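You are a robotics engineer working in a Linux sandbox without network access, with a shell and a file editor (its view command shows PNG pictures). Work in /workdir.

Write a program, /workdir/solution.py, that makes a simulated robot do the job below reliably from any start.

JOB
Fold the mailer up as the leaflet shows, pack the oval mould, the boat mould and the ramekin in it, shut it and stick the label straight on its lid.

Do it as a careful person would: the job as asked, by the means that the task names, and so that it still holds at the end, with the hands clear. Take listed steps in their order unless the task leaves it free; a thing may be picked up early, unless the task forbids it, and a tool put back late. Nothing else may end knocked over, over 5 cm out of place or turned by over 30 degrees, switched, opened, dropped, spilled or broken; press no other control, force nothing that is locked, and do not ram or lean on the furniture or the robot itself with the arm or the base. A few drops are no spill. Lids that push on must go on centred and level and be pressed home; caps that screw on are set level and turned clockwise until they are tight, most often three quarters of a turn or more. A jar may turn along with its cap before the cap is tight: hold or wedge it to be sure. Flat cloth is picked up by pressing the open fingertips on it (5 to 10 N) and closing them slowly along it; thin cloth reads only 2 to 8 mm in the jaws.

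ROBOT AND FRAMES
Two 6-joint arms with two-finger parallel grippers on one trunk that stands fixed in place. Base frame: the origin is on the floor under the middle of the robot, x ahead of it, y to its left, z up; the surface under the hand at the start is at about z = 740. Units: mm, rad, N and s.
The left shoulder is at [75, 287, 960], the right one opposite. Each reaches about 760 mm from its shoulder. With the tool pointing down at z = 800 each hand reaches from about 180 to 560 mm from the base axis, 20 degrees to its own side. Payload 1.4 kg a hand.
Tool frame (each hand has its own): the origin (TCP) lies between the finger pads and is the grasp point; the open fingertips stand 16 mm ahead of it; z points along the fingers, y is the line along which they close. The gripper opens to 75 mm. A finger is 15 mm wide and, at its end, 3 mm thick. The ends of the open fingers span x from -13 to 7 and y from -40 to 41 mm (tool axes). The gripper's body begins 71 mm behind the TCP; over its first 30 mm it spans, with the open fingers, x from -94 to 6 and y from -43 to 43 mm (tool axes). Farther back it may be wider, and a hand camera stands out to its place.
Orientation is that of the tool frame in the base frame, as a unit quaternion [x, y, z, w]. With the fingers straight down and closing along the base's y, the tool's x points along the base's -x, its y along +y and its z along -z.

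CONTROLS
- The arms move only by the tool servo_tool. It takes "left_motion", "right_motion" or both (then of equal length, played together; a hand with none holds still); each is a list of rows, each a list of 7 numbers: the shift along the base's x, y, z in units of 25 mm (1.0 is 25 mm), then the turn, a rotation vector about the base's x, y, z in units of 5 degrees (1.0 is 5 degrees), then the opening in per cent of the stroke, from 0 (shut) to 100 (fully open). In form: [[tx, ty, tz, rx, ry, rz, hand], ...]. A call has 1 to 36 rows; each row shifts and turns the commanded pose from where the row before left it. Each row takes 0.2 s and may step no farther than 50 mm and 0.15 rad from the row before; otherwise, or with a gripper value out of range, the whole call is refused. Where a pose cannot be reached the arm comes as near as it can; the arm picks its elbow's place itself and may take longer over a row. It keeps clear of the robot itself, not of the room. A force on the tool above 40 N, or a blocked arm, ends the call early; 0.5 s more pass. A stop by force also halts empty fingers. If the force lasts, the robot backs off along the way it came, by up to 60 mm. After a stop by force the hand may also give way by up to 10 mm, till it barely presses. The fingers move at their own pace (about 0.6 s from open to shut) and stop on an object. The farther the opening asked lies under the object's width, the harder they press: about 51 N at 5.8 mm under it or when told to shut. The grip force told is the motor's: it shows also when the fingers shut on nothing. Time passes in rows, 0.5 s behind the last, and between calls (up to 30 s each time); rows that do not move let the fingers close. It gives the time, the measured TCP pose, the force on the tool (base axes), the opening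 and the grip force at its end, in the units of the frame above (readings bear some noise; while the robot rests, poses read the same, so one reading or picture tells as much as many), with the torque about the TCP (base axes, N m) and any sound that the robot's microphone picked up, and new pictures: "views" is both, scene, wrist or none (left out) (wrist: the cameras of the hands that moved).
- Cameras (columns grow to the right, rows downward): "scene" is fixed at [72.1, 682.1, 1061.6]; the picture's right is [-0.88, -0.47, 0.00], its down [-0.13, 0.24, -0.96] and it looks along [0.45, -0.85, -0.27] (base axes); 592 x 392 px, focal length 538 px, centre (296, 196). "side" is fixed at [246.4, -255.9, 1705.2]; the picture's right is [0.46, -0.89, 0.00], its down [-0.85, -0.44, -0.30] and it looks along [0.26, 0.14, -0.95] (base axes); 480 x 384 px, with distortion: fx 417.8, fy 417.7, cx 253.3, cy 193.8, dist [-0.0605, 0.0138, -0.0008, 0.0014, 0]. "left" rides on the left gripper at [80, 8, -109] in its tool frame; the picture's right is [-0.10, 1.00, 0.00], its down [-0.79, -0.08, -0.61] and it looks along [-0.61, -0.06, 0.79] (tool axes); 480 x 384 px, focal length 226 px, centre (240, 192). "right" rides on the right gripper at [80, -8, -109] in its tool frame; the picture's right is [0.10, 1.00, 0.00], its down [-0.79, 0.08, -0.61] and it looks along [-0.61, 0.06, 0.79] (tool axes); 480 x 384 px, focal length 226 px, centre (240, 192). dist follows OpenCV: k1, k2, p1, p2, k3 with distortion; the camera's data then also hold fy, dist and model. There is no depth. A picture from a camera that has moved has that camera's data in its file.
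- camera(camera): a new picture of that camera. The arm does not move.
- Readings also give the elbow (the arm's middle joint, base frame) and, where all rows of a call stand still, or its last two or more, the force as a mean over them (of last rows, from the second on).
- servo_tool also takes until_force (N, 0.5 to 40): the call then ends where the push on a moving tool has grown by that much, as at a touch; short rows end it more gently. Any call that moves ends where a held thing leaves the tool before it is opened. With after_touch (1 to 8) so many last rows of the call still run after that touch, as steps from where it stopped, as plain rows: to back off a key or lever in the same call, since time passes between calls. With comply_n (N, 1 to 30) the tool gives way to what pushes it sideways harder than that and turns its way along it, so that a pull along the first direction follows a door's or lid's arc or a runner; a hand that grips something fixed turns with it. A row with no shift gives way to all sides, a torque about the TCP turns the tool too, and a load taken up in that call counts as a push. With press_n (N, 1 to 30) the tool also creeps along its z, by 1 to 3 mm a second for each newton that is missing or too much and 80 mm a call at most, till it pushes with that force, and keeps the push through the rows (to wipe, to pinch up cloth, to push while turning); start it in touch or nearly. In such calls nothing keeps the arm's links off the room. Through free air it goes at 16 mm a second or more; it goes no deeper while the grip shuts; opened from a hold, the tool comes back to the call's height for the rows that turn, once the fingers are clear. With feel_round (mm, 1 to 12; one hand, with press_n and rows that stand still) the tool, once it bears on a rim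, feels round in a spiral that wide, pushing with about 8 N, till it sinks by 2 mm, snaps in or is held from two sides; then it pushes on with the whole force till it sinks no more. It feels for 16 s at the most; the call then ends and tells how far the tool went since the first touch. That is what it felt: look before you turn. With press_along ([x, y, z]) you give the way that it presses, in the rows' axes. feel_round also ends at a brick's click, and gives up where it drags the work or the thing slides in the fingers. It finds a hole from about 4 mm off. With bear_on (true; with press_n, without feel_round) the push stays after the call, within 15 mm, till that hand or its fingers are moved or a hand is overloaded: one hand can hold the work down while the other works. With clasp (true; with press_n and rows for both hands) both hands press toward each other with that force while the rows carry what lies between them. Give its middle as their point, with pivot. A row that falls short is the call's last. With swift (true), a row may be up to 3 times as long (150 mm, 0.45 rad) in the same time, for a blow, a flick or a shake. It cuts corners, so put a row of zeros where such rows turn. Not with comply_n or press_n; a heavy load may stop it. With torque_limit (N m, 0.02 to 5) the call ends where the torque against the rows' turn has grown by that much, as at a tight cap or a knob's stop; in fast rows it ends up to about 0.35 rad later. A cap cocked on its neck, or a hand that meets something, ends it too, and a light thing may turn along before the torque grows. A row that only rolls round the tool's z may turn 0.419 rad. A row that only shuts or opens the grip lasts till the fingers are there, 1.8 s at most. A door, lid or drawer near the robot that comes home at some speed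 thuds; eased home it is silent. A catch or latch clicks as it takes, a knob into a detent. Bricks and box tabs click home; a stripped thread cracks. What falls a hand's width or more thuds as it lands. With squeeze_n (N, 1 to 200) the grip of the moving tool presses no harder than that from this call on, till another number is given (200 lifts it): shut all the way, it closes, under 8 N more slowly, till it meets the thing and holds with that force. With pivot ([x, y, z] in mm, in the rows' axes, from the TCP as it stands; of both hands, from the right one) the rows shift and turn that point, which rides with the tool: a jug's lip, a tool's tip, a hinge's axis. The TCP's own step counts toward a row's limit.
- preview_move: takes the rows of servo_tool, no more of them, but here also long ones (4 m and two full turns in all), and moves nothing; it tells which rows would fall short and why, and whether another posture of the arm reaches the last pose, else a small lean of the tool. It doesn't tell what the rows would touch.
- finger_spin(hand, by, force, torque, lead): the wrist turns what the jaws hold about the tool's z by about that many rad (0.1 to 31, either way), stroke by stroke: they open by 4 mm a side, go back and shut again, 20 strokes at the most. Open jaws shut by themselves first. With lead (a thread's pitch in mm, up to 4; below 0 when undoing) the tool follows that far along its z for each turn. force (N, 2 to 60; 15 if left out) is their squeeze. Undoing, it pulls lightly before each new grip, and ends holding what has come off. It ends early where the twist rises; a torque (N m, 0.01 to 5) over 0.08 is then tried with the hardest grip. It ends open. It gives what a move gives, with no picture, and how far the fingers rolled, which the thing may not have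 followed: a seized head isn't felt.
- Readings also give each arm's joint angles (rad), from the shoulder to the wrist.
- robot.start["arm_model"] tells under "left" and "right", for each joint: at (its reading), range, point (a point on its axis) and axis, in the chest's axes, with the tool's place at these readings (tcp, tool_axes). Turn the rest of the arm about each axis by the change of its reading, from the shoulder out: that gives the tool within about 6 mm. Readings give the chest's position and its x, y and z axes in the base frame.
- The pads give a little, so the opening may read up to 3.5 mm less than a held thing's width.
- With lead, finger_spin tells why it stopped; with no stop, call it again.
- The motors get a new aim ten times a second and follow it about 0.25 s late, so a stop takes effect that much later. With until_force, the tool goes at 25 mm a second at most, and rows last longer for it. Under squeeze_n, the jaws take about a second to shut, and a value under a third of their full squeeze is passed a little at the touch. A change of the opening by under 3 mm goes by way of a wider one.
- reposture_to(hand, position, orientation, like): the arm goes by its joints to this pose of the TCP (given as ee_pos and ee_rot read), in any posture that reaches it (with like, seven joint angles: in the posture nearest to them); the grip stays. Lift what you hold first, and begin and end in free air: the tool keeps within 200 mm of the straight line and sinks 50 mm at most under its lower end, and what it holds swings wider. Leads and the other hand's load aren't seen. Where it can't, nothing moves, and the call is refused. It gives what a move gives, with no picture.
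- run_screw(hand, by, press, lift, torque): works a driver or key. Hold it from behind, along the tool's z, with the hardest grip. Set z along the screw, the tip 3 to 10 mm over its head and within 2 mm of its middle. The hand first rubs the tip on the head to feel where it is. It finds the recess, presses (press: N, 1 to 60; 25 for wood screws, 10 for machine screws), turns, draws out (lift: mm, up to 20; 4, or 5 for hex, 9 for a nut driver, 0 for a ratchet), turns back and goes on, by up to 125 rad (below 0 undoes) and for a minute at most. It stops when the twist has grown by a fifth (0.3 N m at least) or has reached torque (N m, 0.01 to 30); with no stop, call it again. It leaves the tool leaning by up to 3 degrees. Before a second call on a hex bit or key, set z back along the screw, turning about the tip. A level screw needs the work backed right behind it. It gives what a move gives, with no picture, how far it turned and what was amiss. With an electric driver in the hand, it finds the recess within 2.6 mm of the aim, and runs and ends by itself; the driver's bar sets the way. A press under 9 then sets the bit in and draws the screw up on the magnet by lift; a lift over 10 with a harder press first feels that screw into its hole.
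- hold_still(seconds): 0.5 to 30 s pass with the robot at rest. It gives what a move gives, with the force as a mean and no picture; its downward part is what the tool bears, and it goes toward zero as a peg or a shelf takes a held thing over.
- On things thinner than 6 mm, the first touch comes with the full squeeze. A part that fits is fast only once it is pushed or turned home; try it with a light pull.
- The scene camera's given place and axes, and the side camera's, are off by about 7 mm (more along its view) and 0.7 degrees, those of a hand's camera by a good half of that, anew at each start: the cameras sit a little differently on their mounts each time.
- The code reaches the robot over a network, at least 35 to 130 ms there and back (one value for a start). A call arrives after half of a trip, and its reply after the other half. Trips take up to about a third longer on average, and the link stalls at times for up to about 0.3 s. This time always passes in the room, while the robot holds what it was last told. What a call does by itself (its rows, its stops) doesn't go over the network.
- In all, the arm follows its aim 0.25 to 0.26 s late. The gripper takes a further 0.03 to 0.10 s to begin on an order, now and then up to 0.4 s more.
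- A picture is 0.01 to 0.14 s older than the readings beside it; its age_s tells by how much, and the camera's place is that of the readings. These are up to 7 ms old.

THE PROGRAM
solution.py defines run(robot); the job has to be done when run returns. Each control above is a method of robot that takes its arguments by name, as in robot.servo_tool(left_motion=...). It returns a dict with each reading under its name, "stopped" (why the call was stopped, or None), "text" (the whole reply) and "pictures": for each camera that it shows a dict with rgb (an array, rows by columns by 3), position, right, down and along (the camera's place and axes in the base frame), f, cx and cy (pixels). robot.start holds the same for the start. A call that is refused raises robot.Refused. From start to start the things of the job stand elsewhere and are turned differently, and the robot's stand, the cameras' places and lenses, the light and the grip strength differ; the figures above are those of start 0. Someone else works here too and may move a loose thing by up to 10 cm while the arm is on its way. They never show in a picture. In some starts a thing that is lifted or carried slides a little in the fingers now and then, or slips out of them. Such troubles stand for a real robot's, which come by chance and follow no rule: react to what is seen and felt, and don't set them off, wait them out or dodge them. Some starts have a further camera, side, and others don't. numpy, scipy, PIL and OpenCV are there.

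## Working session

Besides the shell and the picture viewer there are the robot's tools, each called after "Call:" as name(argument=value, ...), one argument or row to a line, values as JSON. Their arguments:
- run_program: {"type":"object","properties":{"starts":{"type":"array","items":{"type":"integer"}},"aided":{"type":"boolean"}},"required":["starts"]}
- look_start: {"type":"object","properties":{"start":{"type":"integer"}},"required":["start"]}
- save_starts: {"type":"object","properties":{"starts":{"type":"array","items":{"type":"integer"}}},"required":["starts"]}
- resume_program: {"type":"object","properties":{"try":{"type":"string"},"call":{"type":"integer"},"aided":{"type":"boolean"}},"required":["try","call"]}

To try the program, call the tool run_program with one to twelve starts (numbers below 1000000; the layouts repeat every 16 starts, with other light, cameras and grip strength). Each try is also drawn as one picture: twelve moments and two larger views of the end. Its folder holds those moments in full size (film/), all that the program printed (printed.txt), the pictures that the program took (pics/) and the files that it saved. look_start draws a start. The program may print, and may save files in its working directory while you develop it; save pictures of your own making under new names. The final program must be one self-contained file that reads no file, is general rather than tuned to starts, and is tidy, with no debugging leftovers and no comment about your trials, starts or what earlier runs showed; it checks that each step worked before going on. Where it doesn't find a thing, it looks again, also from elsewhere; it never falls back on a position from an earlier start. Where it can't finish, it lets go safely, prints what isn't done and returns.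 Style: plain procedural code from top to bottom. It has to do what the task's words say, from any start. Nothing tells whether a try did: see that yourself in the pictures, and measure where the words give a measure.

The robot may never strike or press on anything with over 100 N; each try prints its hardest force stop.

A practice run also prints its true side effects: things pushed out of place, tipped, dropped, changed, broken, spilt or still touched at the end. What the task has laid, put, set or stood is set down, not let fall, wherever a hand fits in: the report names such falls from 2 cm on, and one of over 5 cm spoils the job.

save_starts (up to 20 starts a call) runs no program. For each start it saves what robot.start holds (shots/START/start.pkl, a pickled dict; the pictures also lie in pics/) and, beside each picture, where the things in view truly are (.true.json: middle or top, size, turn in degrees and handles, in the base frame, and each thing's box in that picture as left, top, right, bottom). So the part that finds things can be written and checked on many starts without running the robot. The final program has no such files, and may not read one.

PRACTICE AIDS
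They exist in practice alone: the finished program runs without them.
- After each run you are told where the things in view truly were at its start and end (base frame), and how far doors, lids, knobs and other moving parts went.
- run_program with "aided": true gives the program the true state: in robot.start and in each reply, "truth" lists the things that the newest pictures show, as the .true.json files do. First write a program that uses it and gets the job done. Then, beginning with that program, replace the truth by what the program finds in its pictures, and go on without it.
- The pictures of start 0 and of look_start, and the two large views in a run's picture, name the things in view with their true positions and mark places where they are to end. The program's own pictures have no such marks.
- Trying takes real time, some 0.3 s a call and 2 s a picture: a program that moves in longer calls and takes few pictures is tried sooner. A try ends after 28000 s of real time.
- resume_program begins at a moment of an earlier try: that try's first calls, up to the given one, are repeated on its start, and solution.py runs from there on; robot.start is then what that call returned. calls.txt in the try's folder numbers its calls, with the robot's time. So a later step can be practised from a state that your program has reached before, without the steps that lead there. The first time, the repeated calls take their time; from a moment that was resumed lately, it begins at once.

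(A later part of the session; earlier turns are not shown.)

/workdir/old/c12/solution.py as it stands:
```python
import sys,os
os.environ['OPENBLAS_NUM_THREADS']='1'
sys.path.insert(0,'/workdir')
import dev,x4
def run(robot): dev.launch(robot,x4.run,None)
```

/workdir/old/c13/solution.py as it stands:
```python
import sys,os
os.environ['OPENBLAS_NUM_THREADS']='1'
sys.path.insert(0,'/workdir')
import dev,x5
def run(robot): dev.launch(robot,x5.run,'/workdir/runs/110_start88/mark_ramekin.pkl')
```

Call:
run_program(
  starts=[138,154,160,161,162,163,164,165],
  aided=true,
)

```text
start 138: the program ran to its end; ended at 928 s after 515 calls; force stops 0; side effects: none; picture: runs/120_start138/film.png
truly, at the start (base frame, mm): mailer middle [479.0, 9.0, 741.0], turned -100.0 degrees; oval mould middle [430.0, -268.0, 749.0], turned 3.0 degrees; mailer inside top [483.0, 8.0, 743.0], turned -100.0 degrees; boat mould middle [490.0, 304.0, 748.0], turned -69.0 degrees; ramekin middle [614.0, 239.0, 751.0], turned 30.0 degrees; label middle [553.0, -331.0, 815.0], turned -79.0 degrees; mailer right front ear middle [383.0, -83.0, 741.0], turned to -0.0 degrees (shut 90.0, open 0.0); mailer left front ear middle [420.0, 128.0, 741.0], turned to -0.0 degrees (shut 90.0, open 0.0); mailer front wall middle [400.0, 23.0, 741.0], turned to 0.0 degrees (shut 90.0, open 0.0); mailer right inner wall middle [448.0, -170.0, 741.0], turned to -0.0 degrees (shut 90.0, open 0.0); mailer right wall top middle [453.0, -139.0, 741.0], turned to -0.0 degrees (shut 90.0, open 0.0); mailer right outer wall middle [459.0, -107.0, 741.0], turned to -0.0 degrees (shut 90.0, open 0.0); mailer left outer wall middle [499.0, 124.0, 741.0], turned to -0.0 degrees (shut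 90.0, open 0.0); mailer left wall top middle [505.0, 156.0, 741.0], turned to -0.0 degrees (shut 90.0, open 0.0); mailer left inner wall middle [510.0, 187.0, 741.0], turned to -0.0 degrees (shut 90.0, open 0.0); mailer right back ear middle [538.0, -111.0, 741.0], turned to 0.0 degrees (shut 90.0, open 0.0)
truly, at the end (base frame, mm): mailer middle [408.0, 16.0, 741.0], turned -87.0 degrees; oval mould middle [415.0, 57.0, 752.0], turned 97.0 degrees; mailer inside top [412.0, 16.0, 743.0], turned -87.0 degrees; boat mould middle [421.0, -36.0, 751.0], turned -97.0 degrees; ramekin middle [424.0, 5.0, 754.0], turned -52.0 degrees; label middle [553.0, -331.0, 815.0], turned -79.0 degrees; mailer left lid wing middle [461.0, 117.0, 850.0], turned to -1.3 degrees (shut 90.0, open 0.0); mailer left wall top middle [404.0, 101.0, 799.0], turned to 94.4 degrees (shut 90.0, open 0.0); mailer right lid wing middle [470.0, -79.0, 850.0], turned to -1.4 degrees (shut 90.0, open 0.0); mailer left front ear middle [374.0, 100.0, 770.0], turned to 89.4 degrees (shut 90.0, open 0.0); mailer right wall top middle [412.0, -69.0, 799.0], turned to 94.8 degrees (shut 90.0, open 0.0); mailer left outer wall middle [404.0, 105.0, 771.0], turned to 89.5 degrees (shut 90.0, open 0.0); mailer left inner wall middle [404.0, 97.0, 771.0], turned to 84.9 degrees (shut 90.0, open 0.0); mailer right outer wall middle [412.0, -72.0, 771.0], turned to 89.5 degrees (shut 90.0, open 0.0); mailer left back ear middle [434.0, 103.0, 770.0], turned to 89.4 degrees (shut 90.0, open 0.0); mailer right inner wall middle [412.0, -65.0, 771.0], turned to 84.4 degrees (shut 90.0, open 0.0)
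truly, parts that move: mailer right front ear turns from 90 (shut) to 0 (open) degrees: -0 at the start, -78.9 to 165.1 on the way, 89.4 at the end; mailer left front ear turns from 90 (shut) to 0 (open) degrees: -0 at the start, -78.9 to 165.4 on the way, 89.4 at the end; mailer front wall turns from 90 (shut) to 0 (open) degrees: 0 at the start, -0.7 to 161.6 on the way, 87.6 at the end; mailer right inner wall turns from 90 (shut) to 0 (open) degrees: -0 at the start, -0.1 to 112.6 on the way, 84.4 at the end; mailer right wall top turns from 90 (shut) to 0 (open) degrees: -0 at the start, -0 to 99 on the way, 94.8 at the end; mailer right outer wall turns from 90 (shut) to 0 (open) degrees: -0 at the start, -0 to 90.4 on the way, 89.5 at the end; mailer left outer wall turns from 90 (shut) to 0 (open) degrees: -0 at the start, -0.2 to 90.3 on the way, 89.5 at the end; mailer left wall top turns from 90 (shut) to 0 (open) degrees: -0 at the start, -0 to 99.2 on the way, 94.4 at the end

start 154: the program ran to its end; ended at 889 s after 495 calls; force stops 1, the hardest at 40 N; side effects: none; picture: runs/120_start154/film.png
truly, at the start (base frame, mm): mailer middle [479.0, 9.0, 741.0], turned -100.0 degrees; oval mould middle [430.0, -268.0, 749.0], turned 3.0 degrees; mailer inside top [483.0, 8.0, 743.0], turned -100.0 degrees; boat mould middle [490.0, 304.0, 748.0], turned -69.0 degrees; ramekin middle [614.0, 239.0, 751.0], turned 30.0 degrees; label middle [553.0, -331.0, 815.0], turned -79.0 degrees; mailer right front ear middle [383.0, -83.0, 741.0], turned to -0.0 degrees (shut 90.0, open 0.0); mailer left front ear middle [420.0, 128.0, 741.0], turned to -0.0 degrees (shut 90.0, open 0.0); mailer front wall middle [400.0, 23.0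, 741.0], turned to 0.0 degrees (shut 90.0, open 0.0); mailer right wall top middle [453.0, -139.0, 741.0], turned to -0.0 degrees (shut 90.0, open 0.0); mailer right outer wall middle [459.0, -107.0, 741.0], turned to -0.0 degrees (shut 90.0, open 0.0); mailer right inner wall middle [448.0, -170.0, 741.0], turned to -0.0 degrees (shut 90.0, open 0.0); mailer left outer wall middle [499.0, 124.0, 741.0], turned to -0.0 degrees (shut 90.0, open 0.0); mailer left wall top middle [505.0, 156.0, 741.0], turned to -0.0 degrees (shut 90.0, open 0.0); mailer left inner wall middle [510.0, 187.0, 741.0], turned to -0.0 degrees (shut 90.0, open 0.0); mailer right back ear middle [538.0, -111.0, 741.0], turned to 0.0 degrees (shut 90.0, open 0.0)
truly, at the end (base frame, mm): mailer middle [410.0, 11.0, 741.0], turned -87.0 degrees; oval mould middle [417.0, 54.0, 752.0], turned 99.0 degrees; mailer inside top [414.0, 12.0, 743.0], turned -87.0 degrees; boat mould middle [418.0, -39.0, 751.0], turned -92.0 degrees; ramekin middle [427.0, 2.0, 754.0], turned -52.0 degrees; label middle [553.0, -331.0, 815.0], turned -79.0 degrees; mailer left lid wing middle [462.0, 112.0, 850.0], turned to -1.2 degrees (shut 90.0, open 0.0); mailer left wall top middle [405.0, 96.0, 799.0], turned to 93.7 degrees (shut 90.0, open 0.0); mailer right lid wing middle [473.0, -83.0, 850.0], turned to -1.4 degrees (shut 90.0, open 0.0); mailer right wall top middle [415.0, -74.0, 799.0], turned to 94.9 degrees (shut 90.0, open 0.0); mailer left front ear middle [374.0, 95.0, 770.0], turned to 89.4 degrees (shut 90.0, open 0.0); mailer left outer wall middle [405.0, 100.0, 771.0], turned to 89.5 degrees (shut 90.0, open 0.0); mailer left inner wall middle [405.0, 93.0, 771.0], turned to 85.6 degrees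 (shut 90.0, open 0.0); mailer right outer wall middle [415.0, -77.0, 771.0], turned to 89.5 degrees (shut 90.0, open 0.0); mailer left back ear middle [435.0, 98.0, 770.0], turned to 89.4 degrees (shut 90.0, open 0.0); mailer right inner wall middle [414.0, -70.0, 771.0], turned to 84.4 degrees (shut 90.0, open 0.0)
truly, parts that move: mailer right front ear turns from 90 (shut) to 0 (open) degrees: -0 at the start, -78.9 to 161.9 on the way, 89.4 at the end; mailer left front ear turns from 90 (shut) to 0 (open) degrees: -0 at the start, -78.9 to 165.3 on the way, 89.4 at the end; mailer front wall turns from 90 (shut) to 0 (open) degrees: 0 at the start, 0 to 162 on the way, 86.8 at the end; mailer right wall top turns from 90 (shut) to 0 (open) degrees: -0 at the start, -0 to 99.2 on the way, 94.9 at the end; mailer right outer wall turns from 90 (shut) to 0 (open) degrees: -0 at the start, -0 to 90.4 on the way, 89.5 at the end; mailer right inner wall turns from 90 (shut) to 0 (open) degrees: -0 at the start, -0.1 to 109.4 on the way, 84.4 at the end; mailer left outer wall turns from 90 (shut) to 0 (open) degrees: -0 at the start, -0.2 to 90.4 on the way, 89.5 at the end; mailer left wall top turns from 90 (shut) to 0 (open) degrees: -0 at the start, -0 to 99.2 on the way, 93.7 at the end

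start 160: the program ran to its end; ended at 994 s after 568 calls; force stops 0; side effects: none; picture: runs/120_start160/film.png
truly, at the start (base frame, mm): mailer middle [385.0, -49.0, 741.0], turned -116.0 degrees; oval mould middle [408.0, -349.0, 749.0], turned 83.0 degrees; mailer inside top [389.0, -50.0, 743.0], turned -116.0 degrees; boat mould middle [366.0, 231.0, 748.0], turned 139.0 degrees; ramekin middle [589.0, 131.0, 751.0], turned 111.0 degrees; label middle [522.0, -366.0, 815.0], turned -82.0 degrees; mailer left front ear middle [362.0, 83.0, 741.0], turned to -0.0 degrees (shut 90.0, open 0.0); mailer front wall middle [313.0, -13.0, 741.0], turned to 0.0 degrees (shut 90.0, open 0.0); mailer left outer wall middle [438.0, 57.0, 741.0], turned to -0.0 degrees (shut 90.0, open 0.0); mailer left wall top middle [452.0, 86.0, 741.0], turned to -0.0 degrees (shut 90.0, open 0.0); mailer left inner wall middle [466.0, 114.0, 741.0], turned to -0.0 degrees (shut 90.0, open 0.0); mailer right inner wall middle [305.0, -211.0, 741.0], turned to -0.0 degrees (shut 90.0, open 0.0); mailer right wall top middle [319.0, -183.0, 741.0], turned to -0.0 degrees (shut 90.0, open 0.0); mailer left back ear middle [504.0, 12.0, 741.0], turned to 0.0 degrees (shut 90.0, open 0.0); mailer right front ear middle [267.0, -110.0, 741.0], turned to -0.0 degrees (shut 90.0, open 0.0); mailer right outer wall middle [333.0, -154.0, 741.0], turned to -0.0 degrees (shut 90.0, open 0.0)
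truly, at the end (base frame, mm): mailer middle [394.0, 9.0, 741.0], turned -88.0 degrees; oval mould middle [402.0, 51.0, 752.0], turned 96.0 degrees; mailer inside top [398.0, 10.0, 743.0], turned -88.0 degrees; boat mould middle [400.0, -41.0, 751.0], turned 84.0 degrees; ramekin middle [413.0, 0.0, 754.0], turned -88.0 degrees; label middle [522.0, -366.0, 815.0], turned -82.0 degrees; mailer left lid wing middle [446.0, 109.0, 850.0], turned to -0.0 degrees (shut 90.0, open 0.0); mailer left wall top middle [391.0, 95.0, 799.0], turned to 94.6 degrees (shut 90.0, open 0.0); mailer right lid wing middle [452.0, -87.0, 850.0], turned to -0.0 degrees (shut 90.0, open 0.0); mailer left front ear middle [361.0, 94.0, 770.0], turned to 89.4 degrees (shut 90.0, open 0.0); mailer left outer wall middle [391.0, 98.0, 771.0], turned to 89.5 degrees (shut 90.0, open 0.0); plain silver cup middle [318.0, 350.0, 753.0], turned -128.0 degrees; mailer right wall top middle [397.0, -76.0, 799.0], turned to 94.9 degrees (shut 90.0, open 0.0); mailer left inner wall middle [391.0, 91.0, 771.0], turned to 84.6 degrees (shut 90.0, open 0.0); fluted gold cup middle [394.0, 350.0, 753.0], turned -128.0 degrees; mailer right front ear middle [366.0, -77.0, 770.0], turned to 89.4 degrees (shut 90.0, open 0.0)
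truly, parts that move: mailer left front ear turns from 90 (shut) to 0 (open) degrees: -0 at the start, -77.3 to 164.7 on the way, 89.4 at the end; mailer front wall turns from 90 (shut) to 0 (open) degrees: 0 at the start, 0 to 160.9 on the way, 86.7 at the end; mailer left outer wall turns from 90 (shut) to 0 (open) degrees: -0 at the start, -0.2 to 90.3 on the way, 89.5 at the end; mailer left wall top turns from 90 (shut) to 0 (open) degrees: -0 at the start, -0 to 98 on the way, 94.6 at the end; mailer left inner wall turns from 90 (shut) to 0 (open) degrees: -0 at the start, -0.1 to 109.4 on the way, 84.6 at the end; mailer right inner wall turns from 90 (shut) to 0 (open) degrees: -0 at the start, -0 to 104.1 on the way, 84.4 at the end; mailer right wall top turns from 90 (shut) to 0 (open) degrees: -0 at the start, -0 to 99.2 on the way, 94.9 at the end; mailer left back ear turns from 90 (shut) to 0 (open) degrees: 0 at the start, -49.7 to 172 on the way, 89.4 at the end

start 161: the program ran to its end; ended at 1016 s after 578 calls; force stops 1, the hardest at 40 N; side effects: none; picture: runs/120_start161/film.png
truly, at the start (base frame, mm): mailer middle [446.0, -3.0, 741.0], turned -92.0 degrees; oval mould middle [504.0, -376.0, 749.0], turned -16.0 degrees; mailer inside top [450.0, -3.0, 743.0], turned -92.0 degrees; boat mould middle [445.0, 265.0, 748.0], turned 95.0 degrees; ramekin middle [641.0, 185.0, 751.0], turned 122.0 degrees; label middle [591.0, -348.0, 815.0], turned -102.0 degrees; mailer left front ear middle [371.0, 107.0, 741.0], turned to -0.0 degrees (shut 90.0, open 0.0); mailer front wall middle [366.0, 0.0, 741.0], turned to 0.0 degrees (shut 90.0, open 0.0); mailer left outer wall middle [450.0, 115.0, 741.0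], turned to -0.0 degrees (shut 90.0, open 0.0); mailer left wall top middle [451.0, 147.0, 741.0], turned to -0.0 degrees (shut 90.0, open 0.0); mailer left inner wall middle [452.0, 178.0, 741.0], turned to -0.0 degrees (shut 90.0, open 0.0); mailer right front ear middle [364.0, -108.0, 741.0], turned to -0.0 degrees (shut 90.0, open 0.0); mailer left back ear middle [529.0, 102.0, 741.0], turned to 0.0 degrees (shut 90.0, open 0.0); mailer back wall middle [527.0, -6.0, 741.0], turned to -0.0 degrees (shut 90.0, open 0.0); mailer right wall top middle [442.0, -153.0, 741.0], turned to -0.0 degrees (shut 90.0, open 0.0); mailer right inner wall middle [441.0, -184.0, 741.0], turned to -0.0 degrees (shut 90.0, open 0.0)
truly, at the end (base frame, mm): mailer middle [408.0, 15.0, 742.0], turned -85.0 degrees; oval mould middle [414.0, 58.0, 752.0], turned 100.0 degrees; mailer inside top [412.0, 15.0, 743.0], turned -85.0 degrees; boat mould middle [420.0, -35.0, 751.0], turned 82.0 degrees; ramekin middle [428.0, 6.0, 754.0], turned 33.0 degrees; label middle [591.0, -348.0, 815.0], turned -102.0 degrees; mailer left lid wing middle [453.0, 118.0, 850.0], turned to -1.2 degrees (shut 90.0, open 0.0); mailer right lid wing middle [471.0, -78.0, 850.0], turned to -1.3 degrees (shut 90.0, open 0.0); mailer right wall top middle [416.0, -70.0, 799.0], turned to 94.9 degrees (shut 90.0, open 0.0); mailer left wall top middle [400.0, 100.0, 799.0], turned to 94.6 degrees (shut 90.0, open 0.0); mailer right front ear middle [386.0, -73.0, 770.0], turned to 89.4 degrees (shut 90.0, open 0.0); mailer left front ear middle [370.0, 97.0, 770.0], turned to 89.4 degrees (shut 90.0, open 0.0); mailer right outer wall middle [416.0, -73.0, 771.0], turned to 89.5 degrees (shut 90.0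, open 0.0); mailer left outer wall middle [400.0, 103.0, 771.0], turned to 89.5 degrees (shut 90.0, open 0.0); mailer right inner wall middle [415.0, -66.0, 771.0], turned to 84.4 degrees (shut 90.0, open 0.0); plain silver cup middle [418.0, 350.0, 753.0], turned -128.0 degrees
truly, parts that move: mailer left front ear turns from 90 (shut) to 0 (open) degrees: -0 at the start, -78.9 to 166.4 on the way, 89.4 at the end; mailer front wall turns from 90 (shut) to 0 (open) degrees: 0 at the start, 0 to 161.6 on the way, 87.7 at the end; mailer left outer wall turns from 90 (shut) to 0 (open) degrees: -0 at the start, -0.2 to 90 on the way, 89.5 at the end; mailer left wall top turns from 90 (shut) to 0 (open) degrees: -0 at the start, -0 to 97.7 on the way, 94.6 at the end; mailer left inner wall turns from 90 (shut) to 0 (open) degrees: -0 at the start, -0.1 to 107.7 on the way, 84.7 at the end; mailer right front ear turns from 90 (shut) to 0 (open) degrees: -0 at the start, -78.9 to 164.9 on the way, 89.4 at the end; mailer left back ear turns from 90 (shut) to 0 (open) degrees: 0 at the start, -60 to 172 on the way, 89.4 at the end; mailer back wall turns from 90 (shut) to 0 (open) degrees: -0 at the start, -0 to 158.7 on the way, 89.3 at the end

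start 162: the program ran to its end; ended at 833 s after 488 calls; force stops 0; side effects: none; picture: runs/120_start162/film.png
truly, at the start (base frame, mm): mailer middle [351.0, 76.0, 741.0], turned -111.0 degrees; oval mould middle [383.0, -329.0, 749.0], turned -145.0 degrees; mailer inside top [355.0, 75.0, 743.0], turned -111.0 degrees; boat mould middle [555.0, 209.0, 748.0], turned -34.0 degrees; ramekin middle [365.0, 321.0, 751.0], turned 77.0 degrees; label middle [483.0, -357.0, 815.0], turned -72.0 degrees; mailer right inner wall middle [287.0, -93.0, 741.0], turned to -0.0 degrees (shut 90.0, open 0.0); mailer right back ear middle [387.0, -52.0, 741.0], turned to 0.0 degrees (shut 90.0, open 0.0); mailer right wall top middle [298.0, -64.0, 741.0], turned to -0.0 degrees (shut 90.0, open 0.0); mailer right outer wall middle [309.0, -34.0, 741.0], turned to -0.0 degrees (shut 90.0, open 0.0); mailer right lid wing middle [466.0, -72.0, 741.0], turned to 0.0 degrees (shut 90.0, open 0.0); mailer front wall middle [276.0, 105.0, 741.0], turned to 0.0 degrees (shut 90.0, open 0.0); mailer left front ear middle [315.0, 205.0, 741.0], turned to -0.0 degrees (shut 90.0, open 0.0); mailer left outer wall middle [393.0, 186.0, 741.0], turned to -0.0 degrees (shut 90.0, open 0.0); mailer left wall top middle [404.0, 216.0, 741.0], turned to -0.0 degrees (shut 90.0, open 0.0); mailer back wall middle [426.0, 48.0, 741.0], turned to -0.0 degrees (shut 90.0, open 0.0)
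truly, at the end (base frame, mm): mailer middle [408.0, -85.0, 741.0], turned -91.0 degrees; oval mould middle [408.0, -32.0, 752.0], turned -84.0 degrees; mailer inside top [412.0, -85.0, 743.0], turned -91.0 degrees; boat mould middle [410.0, -145.0, 751.0], turned -97.0 degrees; ramekin middle [366.0, 318.0, 751.0], turned 78.0 degrees; label middle [483.0, -357.0, 815.0], turned -72.0 degrees; mailer right lid wing middle [463.0, -184.0, 850.0], turned to 0.0 degrees (shut 90.0, open 0.0); mailer right wall top middle [406.0, -170.0, 799.0], turned to 94.9 degrees (shut 90.0, open 0.0); mailer right front ear middle [375.0, -169.0, 770.0], turned to 89.4 degrees (shut 90.0, open 0.0); mailer right outer wall middle [406.0, -173.0, 771.0], turned to 89.5 degrees (shut 90.0, open 0.0); mailer right inner wall middle [406.0, -166.0, 771.0], turned to 84.4 degrees (shut 90.0, open 0.0); mailer tuck flap middle [470.0, -86.0, 924.0], turned to 0.6 degrees (shut 90.0, open 0.0); mailer right back ear middle [436.0, -170.0, 770.0], turned to 89.4 degrees (shut 90.0, open 0.0); mailer lid middle [465.0, -86.0, 849.0], turned to -2.1 degrees (shut 90.0, open 0.0); mailer front wall middle [355.0, -84.0, 770.0], turned to 86.5 degrees (shut 90.0, open 0.0); mailer left lid wing middle [467.0, 12.0, 850.0], turned to -1.2 degrees (shut 90.0, open 0.0)
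truly, parts that move: mailer right inner wall turns from 90 (shut) to 0 (open) degrees: -0 at the start, -0.1 to 110.5 on the way, 84.4 at the end; mailer right back ear turns from 90 (shut) to 0 (open) degrees: 0 at the start, -57.4 to 172 on the way, 89.4 at the end; mailer right wall top turns from 90 (shut) to 0 (open) degrees: -0 at the start, -0 to 97.9 on the way, 94.9 at the end; mailer right outer wall turns from 90 (shut) to 0 (open) degrees: -0 at the start, -0 to 90.2 on the way, 89.5 at the end; mailer right lid wing turns from 90 (shut) to 0 (open) degrees: 0 at the start, 0 to 0.2 on the way, 0 at the end; mailer front wall turns from 90 (shut) to 0 (open) degrees: 0 at the start, 0 to 161.6 on the way, 86.5 at the end; mailer left front ear turns from 90 (shut) to 0 (open) degrees: -0 at the start, -78.9 to 164.7 on the way, 89.4 at the end; mailer left outer wall turns from 90 (shut) to 0 (open) degrees: -0 at the start, -0.2 to 90.4 on the way, 89.5 at the end

start 163: the program ran to its end; ended at 1022 s after 568 calls; force stops 0; side effects: none; picture: runs/120_start163/film.png
truly, at the start (base frame, mm): mailer middle [403.0, -59.0, 741.0], turned -123.0 degrees; oval mould middle [344.0, -502.0, 749.0], turned 21.0 degrees; mailer inside top [406.0, -61.0, 743.0], turned -123.0 degrees; boat mould middle [375.0, 155.0, 748.0], turned -144.0 degrees; ramekin middle [597.0, 59.0, 751.0], turned 32.0 degrees; label middle [503.0, -471.0, 815.0], turned -82.0 degrees; mailer front wall middle [336.0, -15.0, 741.0], turned to 0.0 degrees (shut 90.0, open 0.0); mailer left front ear middle [396.0, 74.0, 741.0], turned to -0.0 degrees (shut 90.0, open 0.0); mailer right front ear middle [278.0, -105.0, 741.0], turned to -0.0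 degrees (shut 90.0, open 0.0); mailer right inner wall middle [304.0, -210.0, 741.0], turned to -0.0 degrees (shut 90.0, open 0.0); mailer left outer wall middle [467.0, 40.0, 741.0], turned to -0.0 degrees (shut 90.0, open 0.0); mailer right wall top middle [321.0, -184.0, 741.0], turned to -0.0 degrees (shut 90.0, open 0.0); mailer right outer wall middle [339.0, -157.0, 741.0], turned to -0.0 degrees (shut 90.0, open 0.0); mailer right back ear middle [410.0, -192.0, 741.0], turned to 0.0 degrees (shut 90.0, open 0.0); plain silver cup middle [318.0, 250.0, 753.0], turned -128.0 degrees; mailer left wall top middle [485.0, 67.0, 741.0], turned to -0.0 degrees (shut 90.0, open 0.0)
truly, at the end (base frame, mm): mailer middle [410.0, -51.0, 741.0], turned -73.0 degrees; oval mould middle [377.0, 0.0, 768.0], turned 101.0 degrees; mailer inside top [414.0, -49.0, 743.0], turned -73.0 degrees; boat mould middle [425.0, -99.0, 751.0], turned -72.0 degrees; ramekin middle [423.0, -56.0, 754.0], turned -92.0 degrees; label middle [503.0, -471.0, 815.0], turned -82.0 degrees; plain silver cup middle [318.0, 250.0, 753.0], turned -128.0 degrees; mailer right wall top middle [435.0, -132.0, 799.0], turned to 94.4 degrees (shut 90.0, open 0.0); fluted gold cup middle [394.0, 250.0, 753.0], turned -128.0 degrees; mailer right front ear middle [406.0, -141.0, 770.0], turned to 89.4 degrees (shut 90.0, open 0.0); mailer right lid wing middle [496.0, -126.0, 849.0], turned to -0.8 degrees (shut 90.0, open 0.0); plain silver cup middle [318.0, 325.0, 753.0], turned -141.0 degrees; mailer right outer wall middle [436.0, -135.0, 771.0], turned to 89.5 degrees (shut 90.0, open 0.0); mailer left lid wing middle [437.0, 61.0, 849.0], turned to 0.0 degrees (shut 90.0, open 0.0); mailer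 right inner wall middle [434.0, -128.0, 771.0], turned to 84.9 degrees (shut 90.0, open 0.0); fluted gold cup middle [394.0, 325.0, 753.0], turned -141.0 degrees
truly, parts that move: mailer front wall turns from 90 (shut) to 0 (open) degrees: 0 at the start, 0 to 161 on the way, 86.5 at the end; mailer left front ear turns from 90 (shut) to 0 (open) degrees: -0 at the start, -77.5 to 164.6 on the way, 89.4 at the end; mailer right front ear turns from 90 (shut) to 0 (open) degrees: -0 at the start, -77.5 to 165.3 on the way, 89.4 at the end; mailer right inner wall turns from 90 (shut) to 0 (open) degrees: -0 at the start, -0.1 to 109.5 on the way, 84.9 at the end; mailer left outer wall turns from 90 (shut) to 0 (open) degrees: -0 at the start, -0.2 to 90.4 on the way, 89.5 at the end; mailer right wall top turns from 90 (shut) to 0 (open) degrees: -0 at the start, -0 to 99 on the way, 94.4 at the end; mailer right outer wall turns from 90 (shut) to 0 (open) degrees: -0 at the start, -0 to 90.3 on the way, 89.5 at the end; mailer right back ear turns from 90 (shut) to 0 (open) degrees: 0 at the start, -72.4 to 172 on the way, 89.4 at the end

start 164: the program ran to its end; ended at 998 s after 593 calls; force stops 1, the hardest at 40 N; side effects: none; picture: runs/120_start164/film.png
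truly, at the start (base frame, mm): mailer middle [435.0, 0.0, 741.0], turned -70.0 degrees; oval mould middle [453.0, -289.0, 749.0], turned 83.0 degrees; mailer inside top [439.0, 2.0, 743.0], turned -70.0 degrees; boat mould middle [370.0, 246.0, 748.0], turned 138.0 degrees; ramekin middle [561.0, 153.0, 754.0], turned -17.0 degrees; label middle [568.0, -385.0, 815.0], turned -93.0 degrees; mailer left front ear middle [324.0, 74.0, 741.0], turned to -0.0 degrees (shut 90.0, open 0.0); mailer left outer wall middle [394.0, 111.0, 741.0], turned to 0.0 degrees (shut 90.0, open 0.0); mailer left wall top middle [383.0, 141.0, 741.0], turned to 0.0 degrees (shut 90.0, open 0.0); mailer left inner wall middle [372.0, 170.0, 741.0], turned to 0.0 degrees (shut 90.0, open 0.0); mailer front wall middle [360.0, -27.0, 741.0], turned to -0.0 degrees (shut 90.0, open 0.0); mailer left back ear middle [472.0, 128.0, 741.0], turned to 0.0 degrees (shut 90.0, open 0.0); mailer right front ear middle [398.0, -128.0, 741.0], turned to -0.0 degrees (shut 90.0, open 0.0); mailer back wall middle [511.0, 28.0, 741.0], turned to -0.0 degrees (shut 90.0, open 0.0); mailer right outer wall middle [476.0, -110.0, 741.0], turned to -0.0 degrees (shut 90.0, open 0.0); mailer left lid wing middle [551.0, 148.0, 741.0], turned to -0.0 degrees (shut 90.0, open 0.0)
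truly, at the end (base frame, mm): mailer middle [409.0, 32.0, 741.0], turned -87.0 degrees; oval mould middle [413.0, 77.0, 752.0], turned 102.0 degrees; mailer inside top [413.0, 32.0, 743.0], turned -87.0 degrees; boat mould middle [413.0, -16.0, 751.0], turned 84.0 degrees; ramekin middle [423.0, 25.0, 754.0], turned 163.0 degrees; label middle [568.0, -385.0, 815.0], turned -93.0 degrees; mailer left lid wing middle [464.0, 133.0, 849.0], turned to -0.0 degrees (shut 90.0, open 0.0); mailer left wall top middle [405.0, 117.0, 799.0], turned to 94.6 degrees (shut 90.0, open 0.0); mailer left front ear middle [375.0, 115.0, 770.0], turned to 89.4 degrees (shut 90.0, open 0.0); plain silver cup middle [368.0, 350.0, 753.0], turned -128.0 degrees; mailer left outer wall middle [405.0, 120.0, 771.0], turned to 89.5 degrees (shut 90.0, open 0.0); mailer left inner wall middle [405.0, 113.0, 771.0], turned to 84.7 degrees (shut 90.0, open 0.0); mailer right lid wing middle [474.0, -63.0, 849.0], turned to -0.0 degrees (shut 90.0, open 0.0); mailer right wall top middle [414.0, -53.0, 799.0], turned to 94.8 degrees (shut 90.0, open 0.0); mailer left back ear middle [435.0, 118.0, 770.0], turned to 89.4 degrees (shut 90.0, open 0.0); fluted gold cup middle [444.0, 350.0, 753.0], turned -128.0 degrees
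truly, parts that move: mailer left front ear turns from 90 (shut) to 0 (open) degrees: -0 at the start, -78.9 to 164.8 on the way, 89.4 at the end; mailer left outer wall turns from 90 (shut) to 0 (open) degrees: 0 at the start, -0.2 to 90 on the way, 89.5 at the end; mailer left wall top turns from 90 (shut) to 0 (open) degrees: 0 at the start, 0 to 98.7 on the way, 94.6 at the end; mailer left inner wall turns from 90 (shut) to 0 (open) degrees: 0 at the start, -0.1 to 109.2 on the way, 84.7 at the end; mailer front wall turns from 90 (shut) to 0 (open) degrees: -0 at the start, -0 to 161.6 on the way, 87.2 at the end; mailer left back ear turns from 90 (shut) to 0 (open) degrees: 0 at the start, -47.2 to 159 on the way, 89.4 at the end; mailer right front ear turns from 90 (shut) to 0 (open) degrees: -0 at the start, -78.9 to 163.7 on the way, 89.4 at the end; mailer back wall turns from 90 (shut) to 0 (open) degrees: -0 at the start, -0 to 162.6 on the way, 87.1 at the end

start 165: the program ran to its end; ended at 890 s after 517 calls; force stops 0; side effects: none; picture: runs/120_start165/film.png
truly, at the start (base frame, mm): mailer middle [389.0, -88.0, 741.0], turned -85.0 degrees; oval mould middle [327.0, -413.0, 749.0], turned -169.0 degrees; mailer inside top [393.0, -88.0, 743.0], turned -85.0 degrees; boat mould middle [542.0, 178.0, 748.0], turned 101.0 degrees; ramekin middle [571.0, 95.0, 751.0], turned 87.0 degrees; label middle [509.0, -400.0, 815.0], turned -118.0 degrees; plain silver cup middle [318.0, 375.0, 753.0], turned -141.0 degrees; plain silver cup middle [318.0, 450.0, 753.0], turned -154.0 degrees; fluted gold cup middle [394.0, 375.0, 753.0], turned -141.0 degrees; fluted gold cup middle [394.0, 450.0, 753.0], turned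 -154.0 degrees; plain silver cup middle [318.0, 300.0, 753.0], turned -128.0 degrees; plain silver cup middle [318.0, 525.0, 753.0], turned -167.0 degrees; mailer right front ear middle [319.0, -202.0, 741.0], turned to -0.0 degrees (shut 90.0, open 0.0); mailer right outer wall middle [399.0, -205.0, 741.0], turned to -0.0 degrees (shut 90.0, open 0.0); mailer right wall top middle [401.0, -237.0, 741.0], turned to -0.0 degrees (shut 90.0, open 0.0); fluted gold cup middle [394.0, 300.0, 753.0], turned -128.0 degrees
truly, at the end (base frame, mm): mailer middle [411.0, 0.0, 741.0], turned -87.0 degrees; oval mould middle [418.0, 43.0, 752.0], turned -80.0 degrees; mailer inside top [415.0, 0.0, 743.0], turned -87.0 degrees; boat mould middle [420.0, -53.0, 751.0], turned 105.0 degrees; ramekin middle [428.0, -8.0, 754.0], turned -98.0 degrees; label middle [509.0, -400.0, 815.0], turned -118.0 degrees; plain silver cup middle [318.0, 300.0, 753.0], turned -128.0 degrees; mailer left lid wing middle [462.0, 101.0, 850.0], turned to 0.0 degrees (shut 90.0, open 0.0); mailer right lid wing middle [471.0, -95.0, 850.0], turned to 0.0 degrees (shut 90.0, open 0.0); fluted gold cup middle [394.0, 300.0, 753.0], turned -128.0 degrees; mailer right wall top middle [415.0, -85.0, 799.0], turned to 94.8 degrees (shut 90.0, open 0.0); mailer left wall top middle [407.0, 85.0, 799.0], turned to 94.7 degrees (shut 90.0, open 0.0); mailer right front ear middle [384.0, -86.0, 770.0], turned to 89.4 degrees (shut 90.0, open 0.0); mailer left front ear middle [376.0, 84.0, 770.0], turned to 89.4 degrees (shut 90.0, open 0.0); mailer right outer wall middle [415.0, -88.0, 771.0], turned to 89.5 degrees (shut 90.0, open 0.0); mailer left outer wall middle [407.0, 89.0, 771.0], turned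 to 89.5 degrees (shut 90.0, open 0.0)
truly, parts that move: mailer right front ear turns from 90 (shut) to 0 (open) degrees: -0 at the start, -77.5 to 165.3 on the way, 89.4 at the end; mailer right outer wall turns from 90 (shut) to 0 (open) degrees: -0 at the start, -0 to 90.4 on the way, 89.5 at the end; mailer right wall top turns from 90 (shut) to 0 (open) degrees: -0 at the start, -0 to 97.7 on the way, 94.8 at the end; mailer left inner wall turns from 90 (shut) to 0 (open) degrees: -0 at the start, -0.1 to 109 on the way, 84.6 at the end; mailer left wall top turns from 90 (shut) to 0 (open) degrees: -0 at the start, -0 to 99.1 on the way, 94.7 at the end; mailer right inner wall turns from 90 (shut) to 0 (open) degrees: -0 at the start, -0.1 to 110.1 on the way, 84.4 at the end; mailer left front ear turns from 90 (shut) to 0 (open) degrees: -0 at the start, -77.5 to 165.1 on the way, 89.4 at the end; mailer front wall turns from 90 (shut) to 0 (open) degrees: 0 at the start, 0 to 161 on the way, 86.5 at the end
```

```bash
cd /workdir && cp fallback3.py solution.py; for d in runs/120_*; do echo "== $d"; grep -h "below\|FORCED\| over \| end \|packed\|REPORT\|Error\|NEAR" $d/out.txt | cut -c1-110; done
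```

```text
== runs/120_start138
282 over [-8.  39.  61.1] [-5.4 37.5 61.7] Lfear=90 Linner=11 Louter=90 Ltop=87 @[393.0, 7.0, 742.0] 1 t0
337 over [-8.  39.  61.1] [-7.4 38.3 60.6] Rfear=89 Rinner=11 Router=88 Rtop=90 @[390.0, 8.0, 742.0] 0 t0
392 oval over [-15.5  28.3 107. ] yaw 2 tilt 8 [833.0, 860.0] 3.5
394 below 0.53 4 true 11
408 packed 0.6396278311803425
433 boat over [-13.7 -38.8 102. ] yaw -5 tilt 9 [830.0, 853.0] 2.3
435 below 0.58 5 true 6
452 packed 0.6378911512199434
476 ramekin over [  1.1   4.  102. ] yaw 34 tilt 1 [830.0, 853.0] 3.5
478 below 0.49 9 true 7
496 packed 0.8174641638032328
512 oval end [ 9.1 40.6 12. ] yaw 4 tilt 0 [743.0, 762.0] 0.0
512 boat end [ 10.3 -52.6  11. ] yaw -10 tilt 0 [743.0, 760.0] 0.0
512 ramekin end [ 15.4 -11.8  14. ] yaw 35 tilt 0 [743.0, 765.0] 0.0
513 REPORT The mailer is folded, packed, shut and labelled.
== runs/120_start154
267 over [-8.  39.  61.1] [-7.  38.6 59.9] Lfear=89 Linner=11 Louter=88 Ltop=89 @[404.0, 7.0, 741.0] -1 t0
315 over [-8.  39.  61.1] [-5.1 35.8 65.4] Rfear=89 Rinner=11 Router=89 Rtop=83 @[394.0, -1.0, 742.0] 0 t0
364 oval over [-15.5  30.3 110. ] yaw 2 tilt 8 [837.0, 864.0] 3.4
366 below 0.53 3 true 8
379 packed 0.5585530756838394
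410 boat over [ -9.7 -40.8 104. ] yaw -7 tilt 9 [832.0, 855.0] 1.8
412 below 0.58 4 true 4
429 packed 0.6876838513912784
451 ramekin over [-1.9  7.  99. ] yaw 34 tilt 1 [828.0, 851.0] 3.5
453 below 0.57 9 true 4
473 packed 0.7602144762801484
492 oval end [ 9.2 42.6 12. ] yaw 6 tilt 0 [743.0, 762.0] 0.0
492 boat end [  5.4 -50.4  11. ] yaw -5 tilt 0 [743.0, 760.0] 0.0
492 ramekin end [16.5 -9.9 14. ] yaw 35 tilt 0 [743.0, 765.0] 0.0
493 REPORT The mailer is folded, packed, shut and labelled.
== runs/120_start160
314 over [-8.  39.  61.1] [-6.3 38.7 61.8] Lfear=90 Linner=11 Louter=90 Ltop=87 @[382.0, 5.0, 742.0] 1 t0
361 over [-8.  39.  61.1] [-6.5 37.9 61.5] Rinner=11 Router=90 Rtop=87 @[367.0, -8.0, 741.0] 0 t0
409 FORCED (0, [0, 65])
415 oval over [-12.4 -34.2 111. ] yaw 6 tilt 8 [838.0, 865.0] 3.1
417 below 0.63 63 true 65
437 oval over [-14.  36. 110.] yaw 6 tilt 8 [836.0, 863.0] 3.1
439 below 0.57 3 true 8
453 packed 0.6518673471625074
478 boat over [-15. -38. 106.] yaw -2 tilt 9 [835.0, 858.0] 2.9
480 below 0.5 4 true 7
497 packed 0.6400871224741242
536 ramekin over [  3.   1. 104.] yaw 1 tilt 1 [832.0, 855.0] 4.0
538 below 0.73 8 true 6
552 packed 0.7944364948103295
565 oval end [ 9.5 41.7 12. ] yaw 4 tilt 0 [743.0, 762.0] 0.1
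565 boat end [  4.3 -50.2  11. ] yaw -8 tilt 0 [743.0, 760.0] 0.1
565 ramekin end [18.7 -9.7 14. ] yaw 0 tilt 0 [743.0, 765.0] 0.1
566 REPORT The mailer is folded, packed, shut and labelled.
== runs/120_start161
272 over [-8.  39.  61.1] [-6.  37.1 63.8] Lfear=89 Linner=12 Louter=90 Ltop=82 @[401.0, -1.0, 742.0] 4 t0
319 over [-8.  39.  61.1] [-5.9 36.9 63.9] Rfear=89 Rinner=11 Router=89 Rtop=86 @[382.0, -1.0, 742.0] 2 t1
363 oval over [-17.5  30.  106. ] yaw 2 tilt 8 [832.0, 861.0] 3.2
365 below 0.64 3 true 23
382 packed 0.6037028400928989
430 FORCED (1, [5, -70])
436 boat over [-10.9  25.  100. ] yaw -8 tilt 9 [829.0, 851.0] 2.1
438 below 0.01 9 true 50
445 boat over [ -8.2  54.9 102. ] yaw -10 tilt 9 [831.0, 853.0] 2.1
447 below 0.22 103 true 78
471 boat over [-10.  -38.5 104. ] yaw -6 tilt 9 [832.0, 855.0] 2.1
473 below 0.58 3 true 23
488 packed 0.5848555671936819
539 ramekin over [  3.    0.8 105. ] yaw -62 tilt 2 [833.0, 857.0] 3.6
541 below 0.56 8 true 19
560 packed 0.7755380915466051
575 oval end [ 9.7 42.3 12. ] yaw 5 tilt 0 [743.0, 762.0] 0.0
575 boat end [  7.6 -50.9  11. ] yaw -13 tilt 0 [743.0, 760.0] 0.0
575 ramekin end [ 19.1 -10.7  14. ] yaw -62 tilt 0 [743.0, 765.0] 0.0
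576 REPORT The mailer is folded, packed, shut and labelled.
== runs/120_start162
255 over [-8.  39.  61.1] [-5.8 36.8 61.6] Linner=12 Louter=88 Ltop=88 @[396.0, -21.0, 741.0] -2 t0
301 over [-8.  39.  61.1] [-8.3 40.1 59.4] Rinner=11 Router=88 Rtop=88 @[388.0, -20.0, 742.0] -2 t0
354 oval over [-14.   29.5 114. ] yaw 4 tilt 7 [841.0, 867.0] 3.0
356 below 0.56 2 true 21
375 packed 0.6536309868188845
423 boat over [-12.6 -40.5 102. ] yaw -5 tilt 9 [830.0, 853.0] 2.2
425 below 0.59 4 true 26
440 packed 0.7025118970253759
462 FORCED (2, [10, -85])
469 ramekin over [  0.5  87.  109. ] yaw 76 tilt 2 [837.0, 861.0] 3.4
471 below 0.61 85 true 102
482 REPORT Stopped: the mailer is not to be seen. Not done: packing.
    if fit[0]<=0.35: raise RuntimeError('the mailer is not to be seen')
RuntimeError: the mailer is not to be seen
== runs/120_start163
295 over [-8.  39.  61.1] [-6.7 38.8 61. ] Lfear=90 Linner=11 Louter=90 Ltop=87 @[389.0, -41.0, 742.0] 4 t0
342 over [-8.  39.  61.1] [-6.6 39.4 61.4] Rfear=89 Rinner=11 Router=89 Rtop=87 @[381.0, -40.0, 742.0] 4 t0
386 oval over [-21.5  30.4 113. ] yaw 3 tilt 7 [840.0, 866.0] 3.4
388 below 0.51 5 true 17
404 packed 0.616891807245976
424 NEAR left {'neighbour': 4}
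432 boat over [-11.7 -40.8 109. ] yaw -3 tilt 9 [838.0, 860.0] 2.1
434 below 0.54 6 true 14
453 packed 0.4117336808726464
480 FORCED (2, [12, -24])
486 ramekin over [ -2.1  26.1 105. ] yaw -15 tilt 3 [832.0, 858.0] 2.7
488 below 0.48 18 true 31
495 ramekin over [ -3.1  27.1 105. ] yaw -15 tilt 3 [832.0, 858.0] 2.7
497 below 0.44 19 true 31
504 ramekin over [ -3.1  26.1 104. ] yaw -15 tilt 3 [831.0, 856.0] 2.7
506 below 0.41 18 true 31
523 packed 0.4753197805967368
565 oval end [-16.6  58.4  28. ] yaw -6 tilt 60 [733.0, 804.0] 0.0
565 boat end [  0.3 -50.3  11. ] yaw 1 tilt 0 [743.0, 760.0] 0.0
565 ramekin end [11.  -8.6 14. ] yaw -19 tilt 0 [743.0, 765.0] 0.0
566 REPORT The mailer is folded, packed, shut and labelled.
== runs/120_start164
339 over [-8.  39.  61.1] [-6.4 37.9 61. ] Linner=11 Louter=88 Ltop=89 @[378.0, 8.0, 742.0] 2 t0
382 over [-8.  39.  61.1] [-6.8 39.  61.6] Rinner=11 Router=90 Rtop=86 @[369.0, 9.0, 742.0] 2 t0
432 oval over [-16.5  29.3 106. ] yaw 7 tilt 9 [832.0, 861.0] 2.6
434 below 0.62 2 true 10
448 packed 0.6283546865055709
475 FORCED (1, [20, 20])
484 boat over [-32.9 -54.9 105. ] yaw -4 tilt 8 [834.0, 856.0] 2.4
486 below 0.5 20 true 29
493 boat over [-16.4 -40.5 107. ] yaw -4 tilt 9 [836.0, 857.0] 2.4
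495 below 0.5 3 true 13
512 packed 0.6022280667198245
554 ramekin over [  3.1   3.9 105. ] yaw 70 tilt 1 [834.0, 857.0] 4.0
556 below 0.61 4 true 9
569 packed 0.7819342984421025
590 oval end [ 6.3 44.7 12. ] yaw 9 tilt 0 [743.0, 762.0] 0.1
590 boat end [  1.5 -48.1  11. ] yaw -9 tilt 0 [743.0, 760.0] 0.1
590 ramekin end [13.6 -7.7 14. ] yaw 70 tilt 0 [743.0, 765.0] 0.1
591 REPORT The mailer is folded, packed, shut and labelled.
== runs/120_start165
286 over [-8.  39.  61.1] [-8.7 35.7 62.8] Linner=12 Louter=90 Ltop=83 @[376.0, -42.0, 741.0] 2 t0
334 over [-8.  39.  61.1] [-8.4 38.4 61.6] Rfear=90 Rinner=12 Router=90 Rtop=84 @[375.0, -41.0, 741.0] 2 t0
383 FORCED (0, [15, 25])
390 oval over [-27.9   4.5 112. ] yaw 5 tilt 9 [837.0, 867.0] 2.8
392 below 0.55 28 true 35
400 oval over [-12.4  34.2 112. ] yaw 5 tilt 9 [837.0, 867.0] 2.8
402 below 0.44 4 true 4
417 packed 0.5793022308887793
446 boat over [ -6.7 -37.9 102. ] yaw -7 tilt 8 [830.0, 853.0] 1.9
448 below 0.49 3 true 5
462 packed 0.5460812578812331
483 ramekin over [  5.   -0.1 109. ] yaw -11 tilt 3 [836.0, 862.0] 3.8
485 below 0.6 10 true 4
499 packed 0.7731285768991984
514 oval end [ 9.2 42.6 12. ] yaw 7 tilt 0 [743.0, 762.0] 0.0
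514 boat end [  6.2 -53.4  11. ] yaw 12 tilt 0 [743.0, 760.0] 0.0
514 ramekin end [16.6 -8.9 14. ] yaw -11 tilt 0 [743.0, 765.0] 0.0
515 REPORT The mailer is folded, packed, shut and labelled.
```

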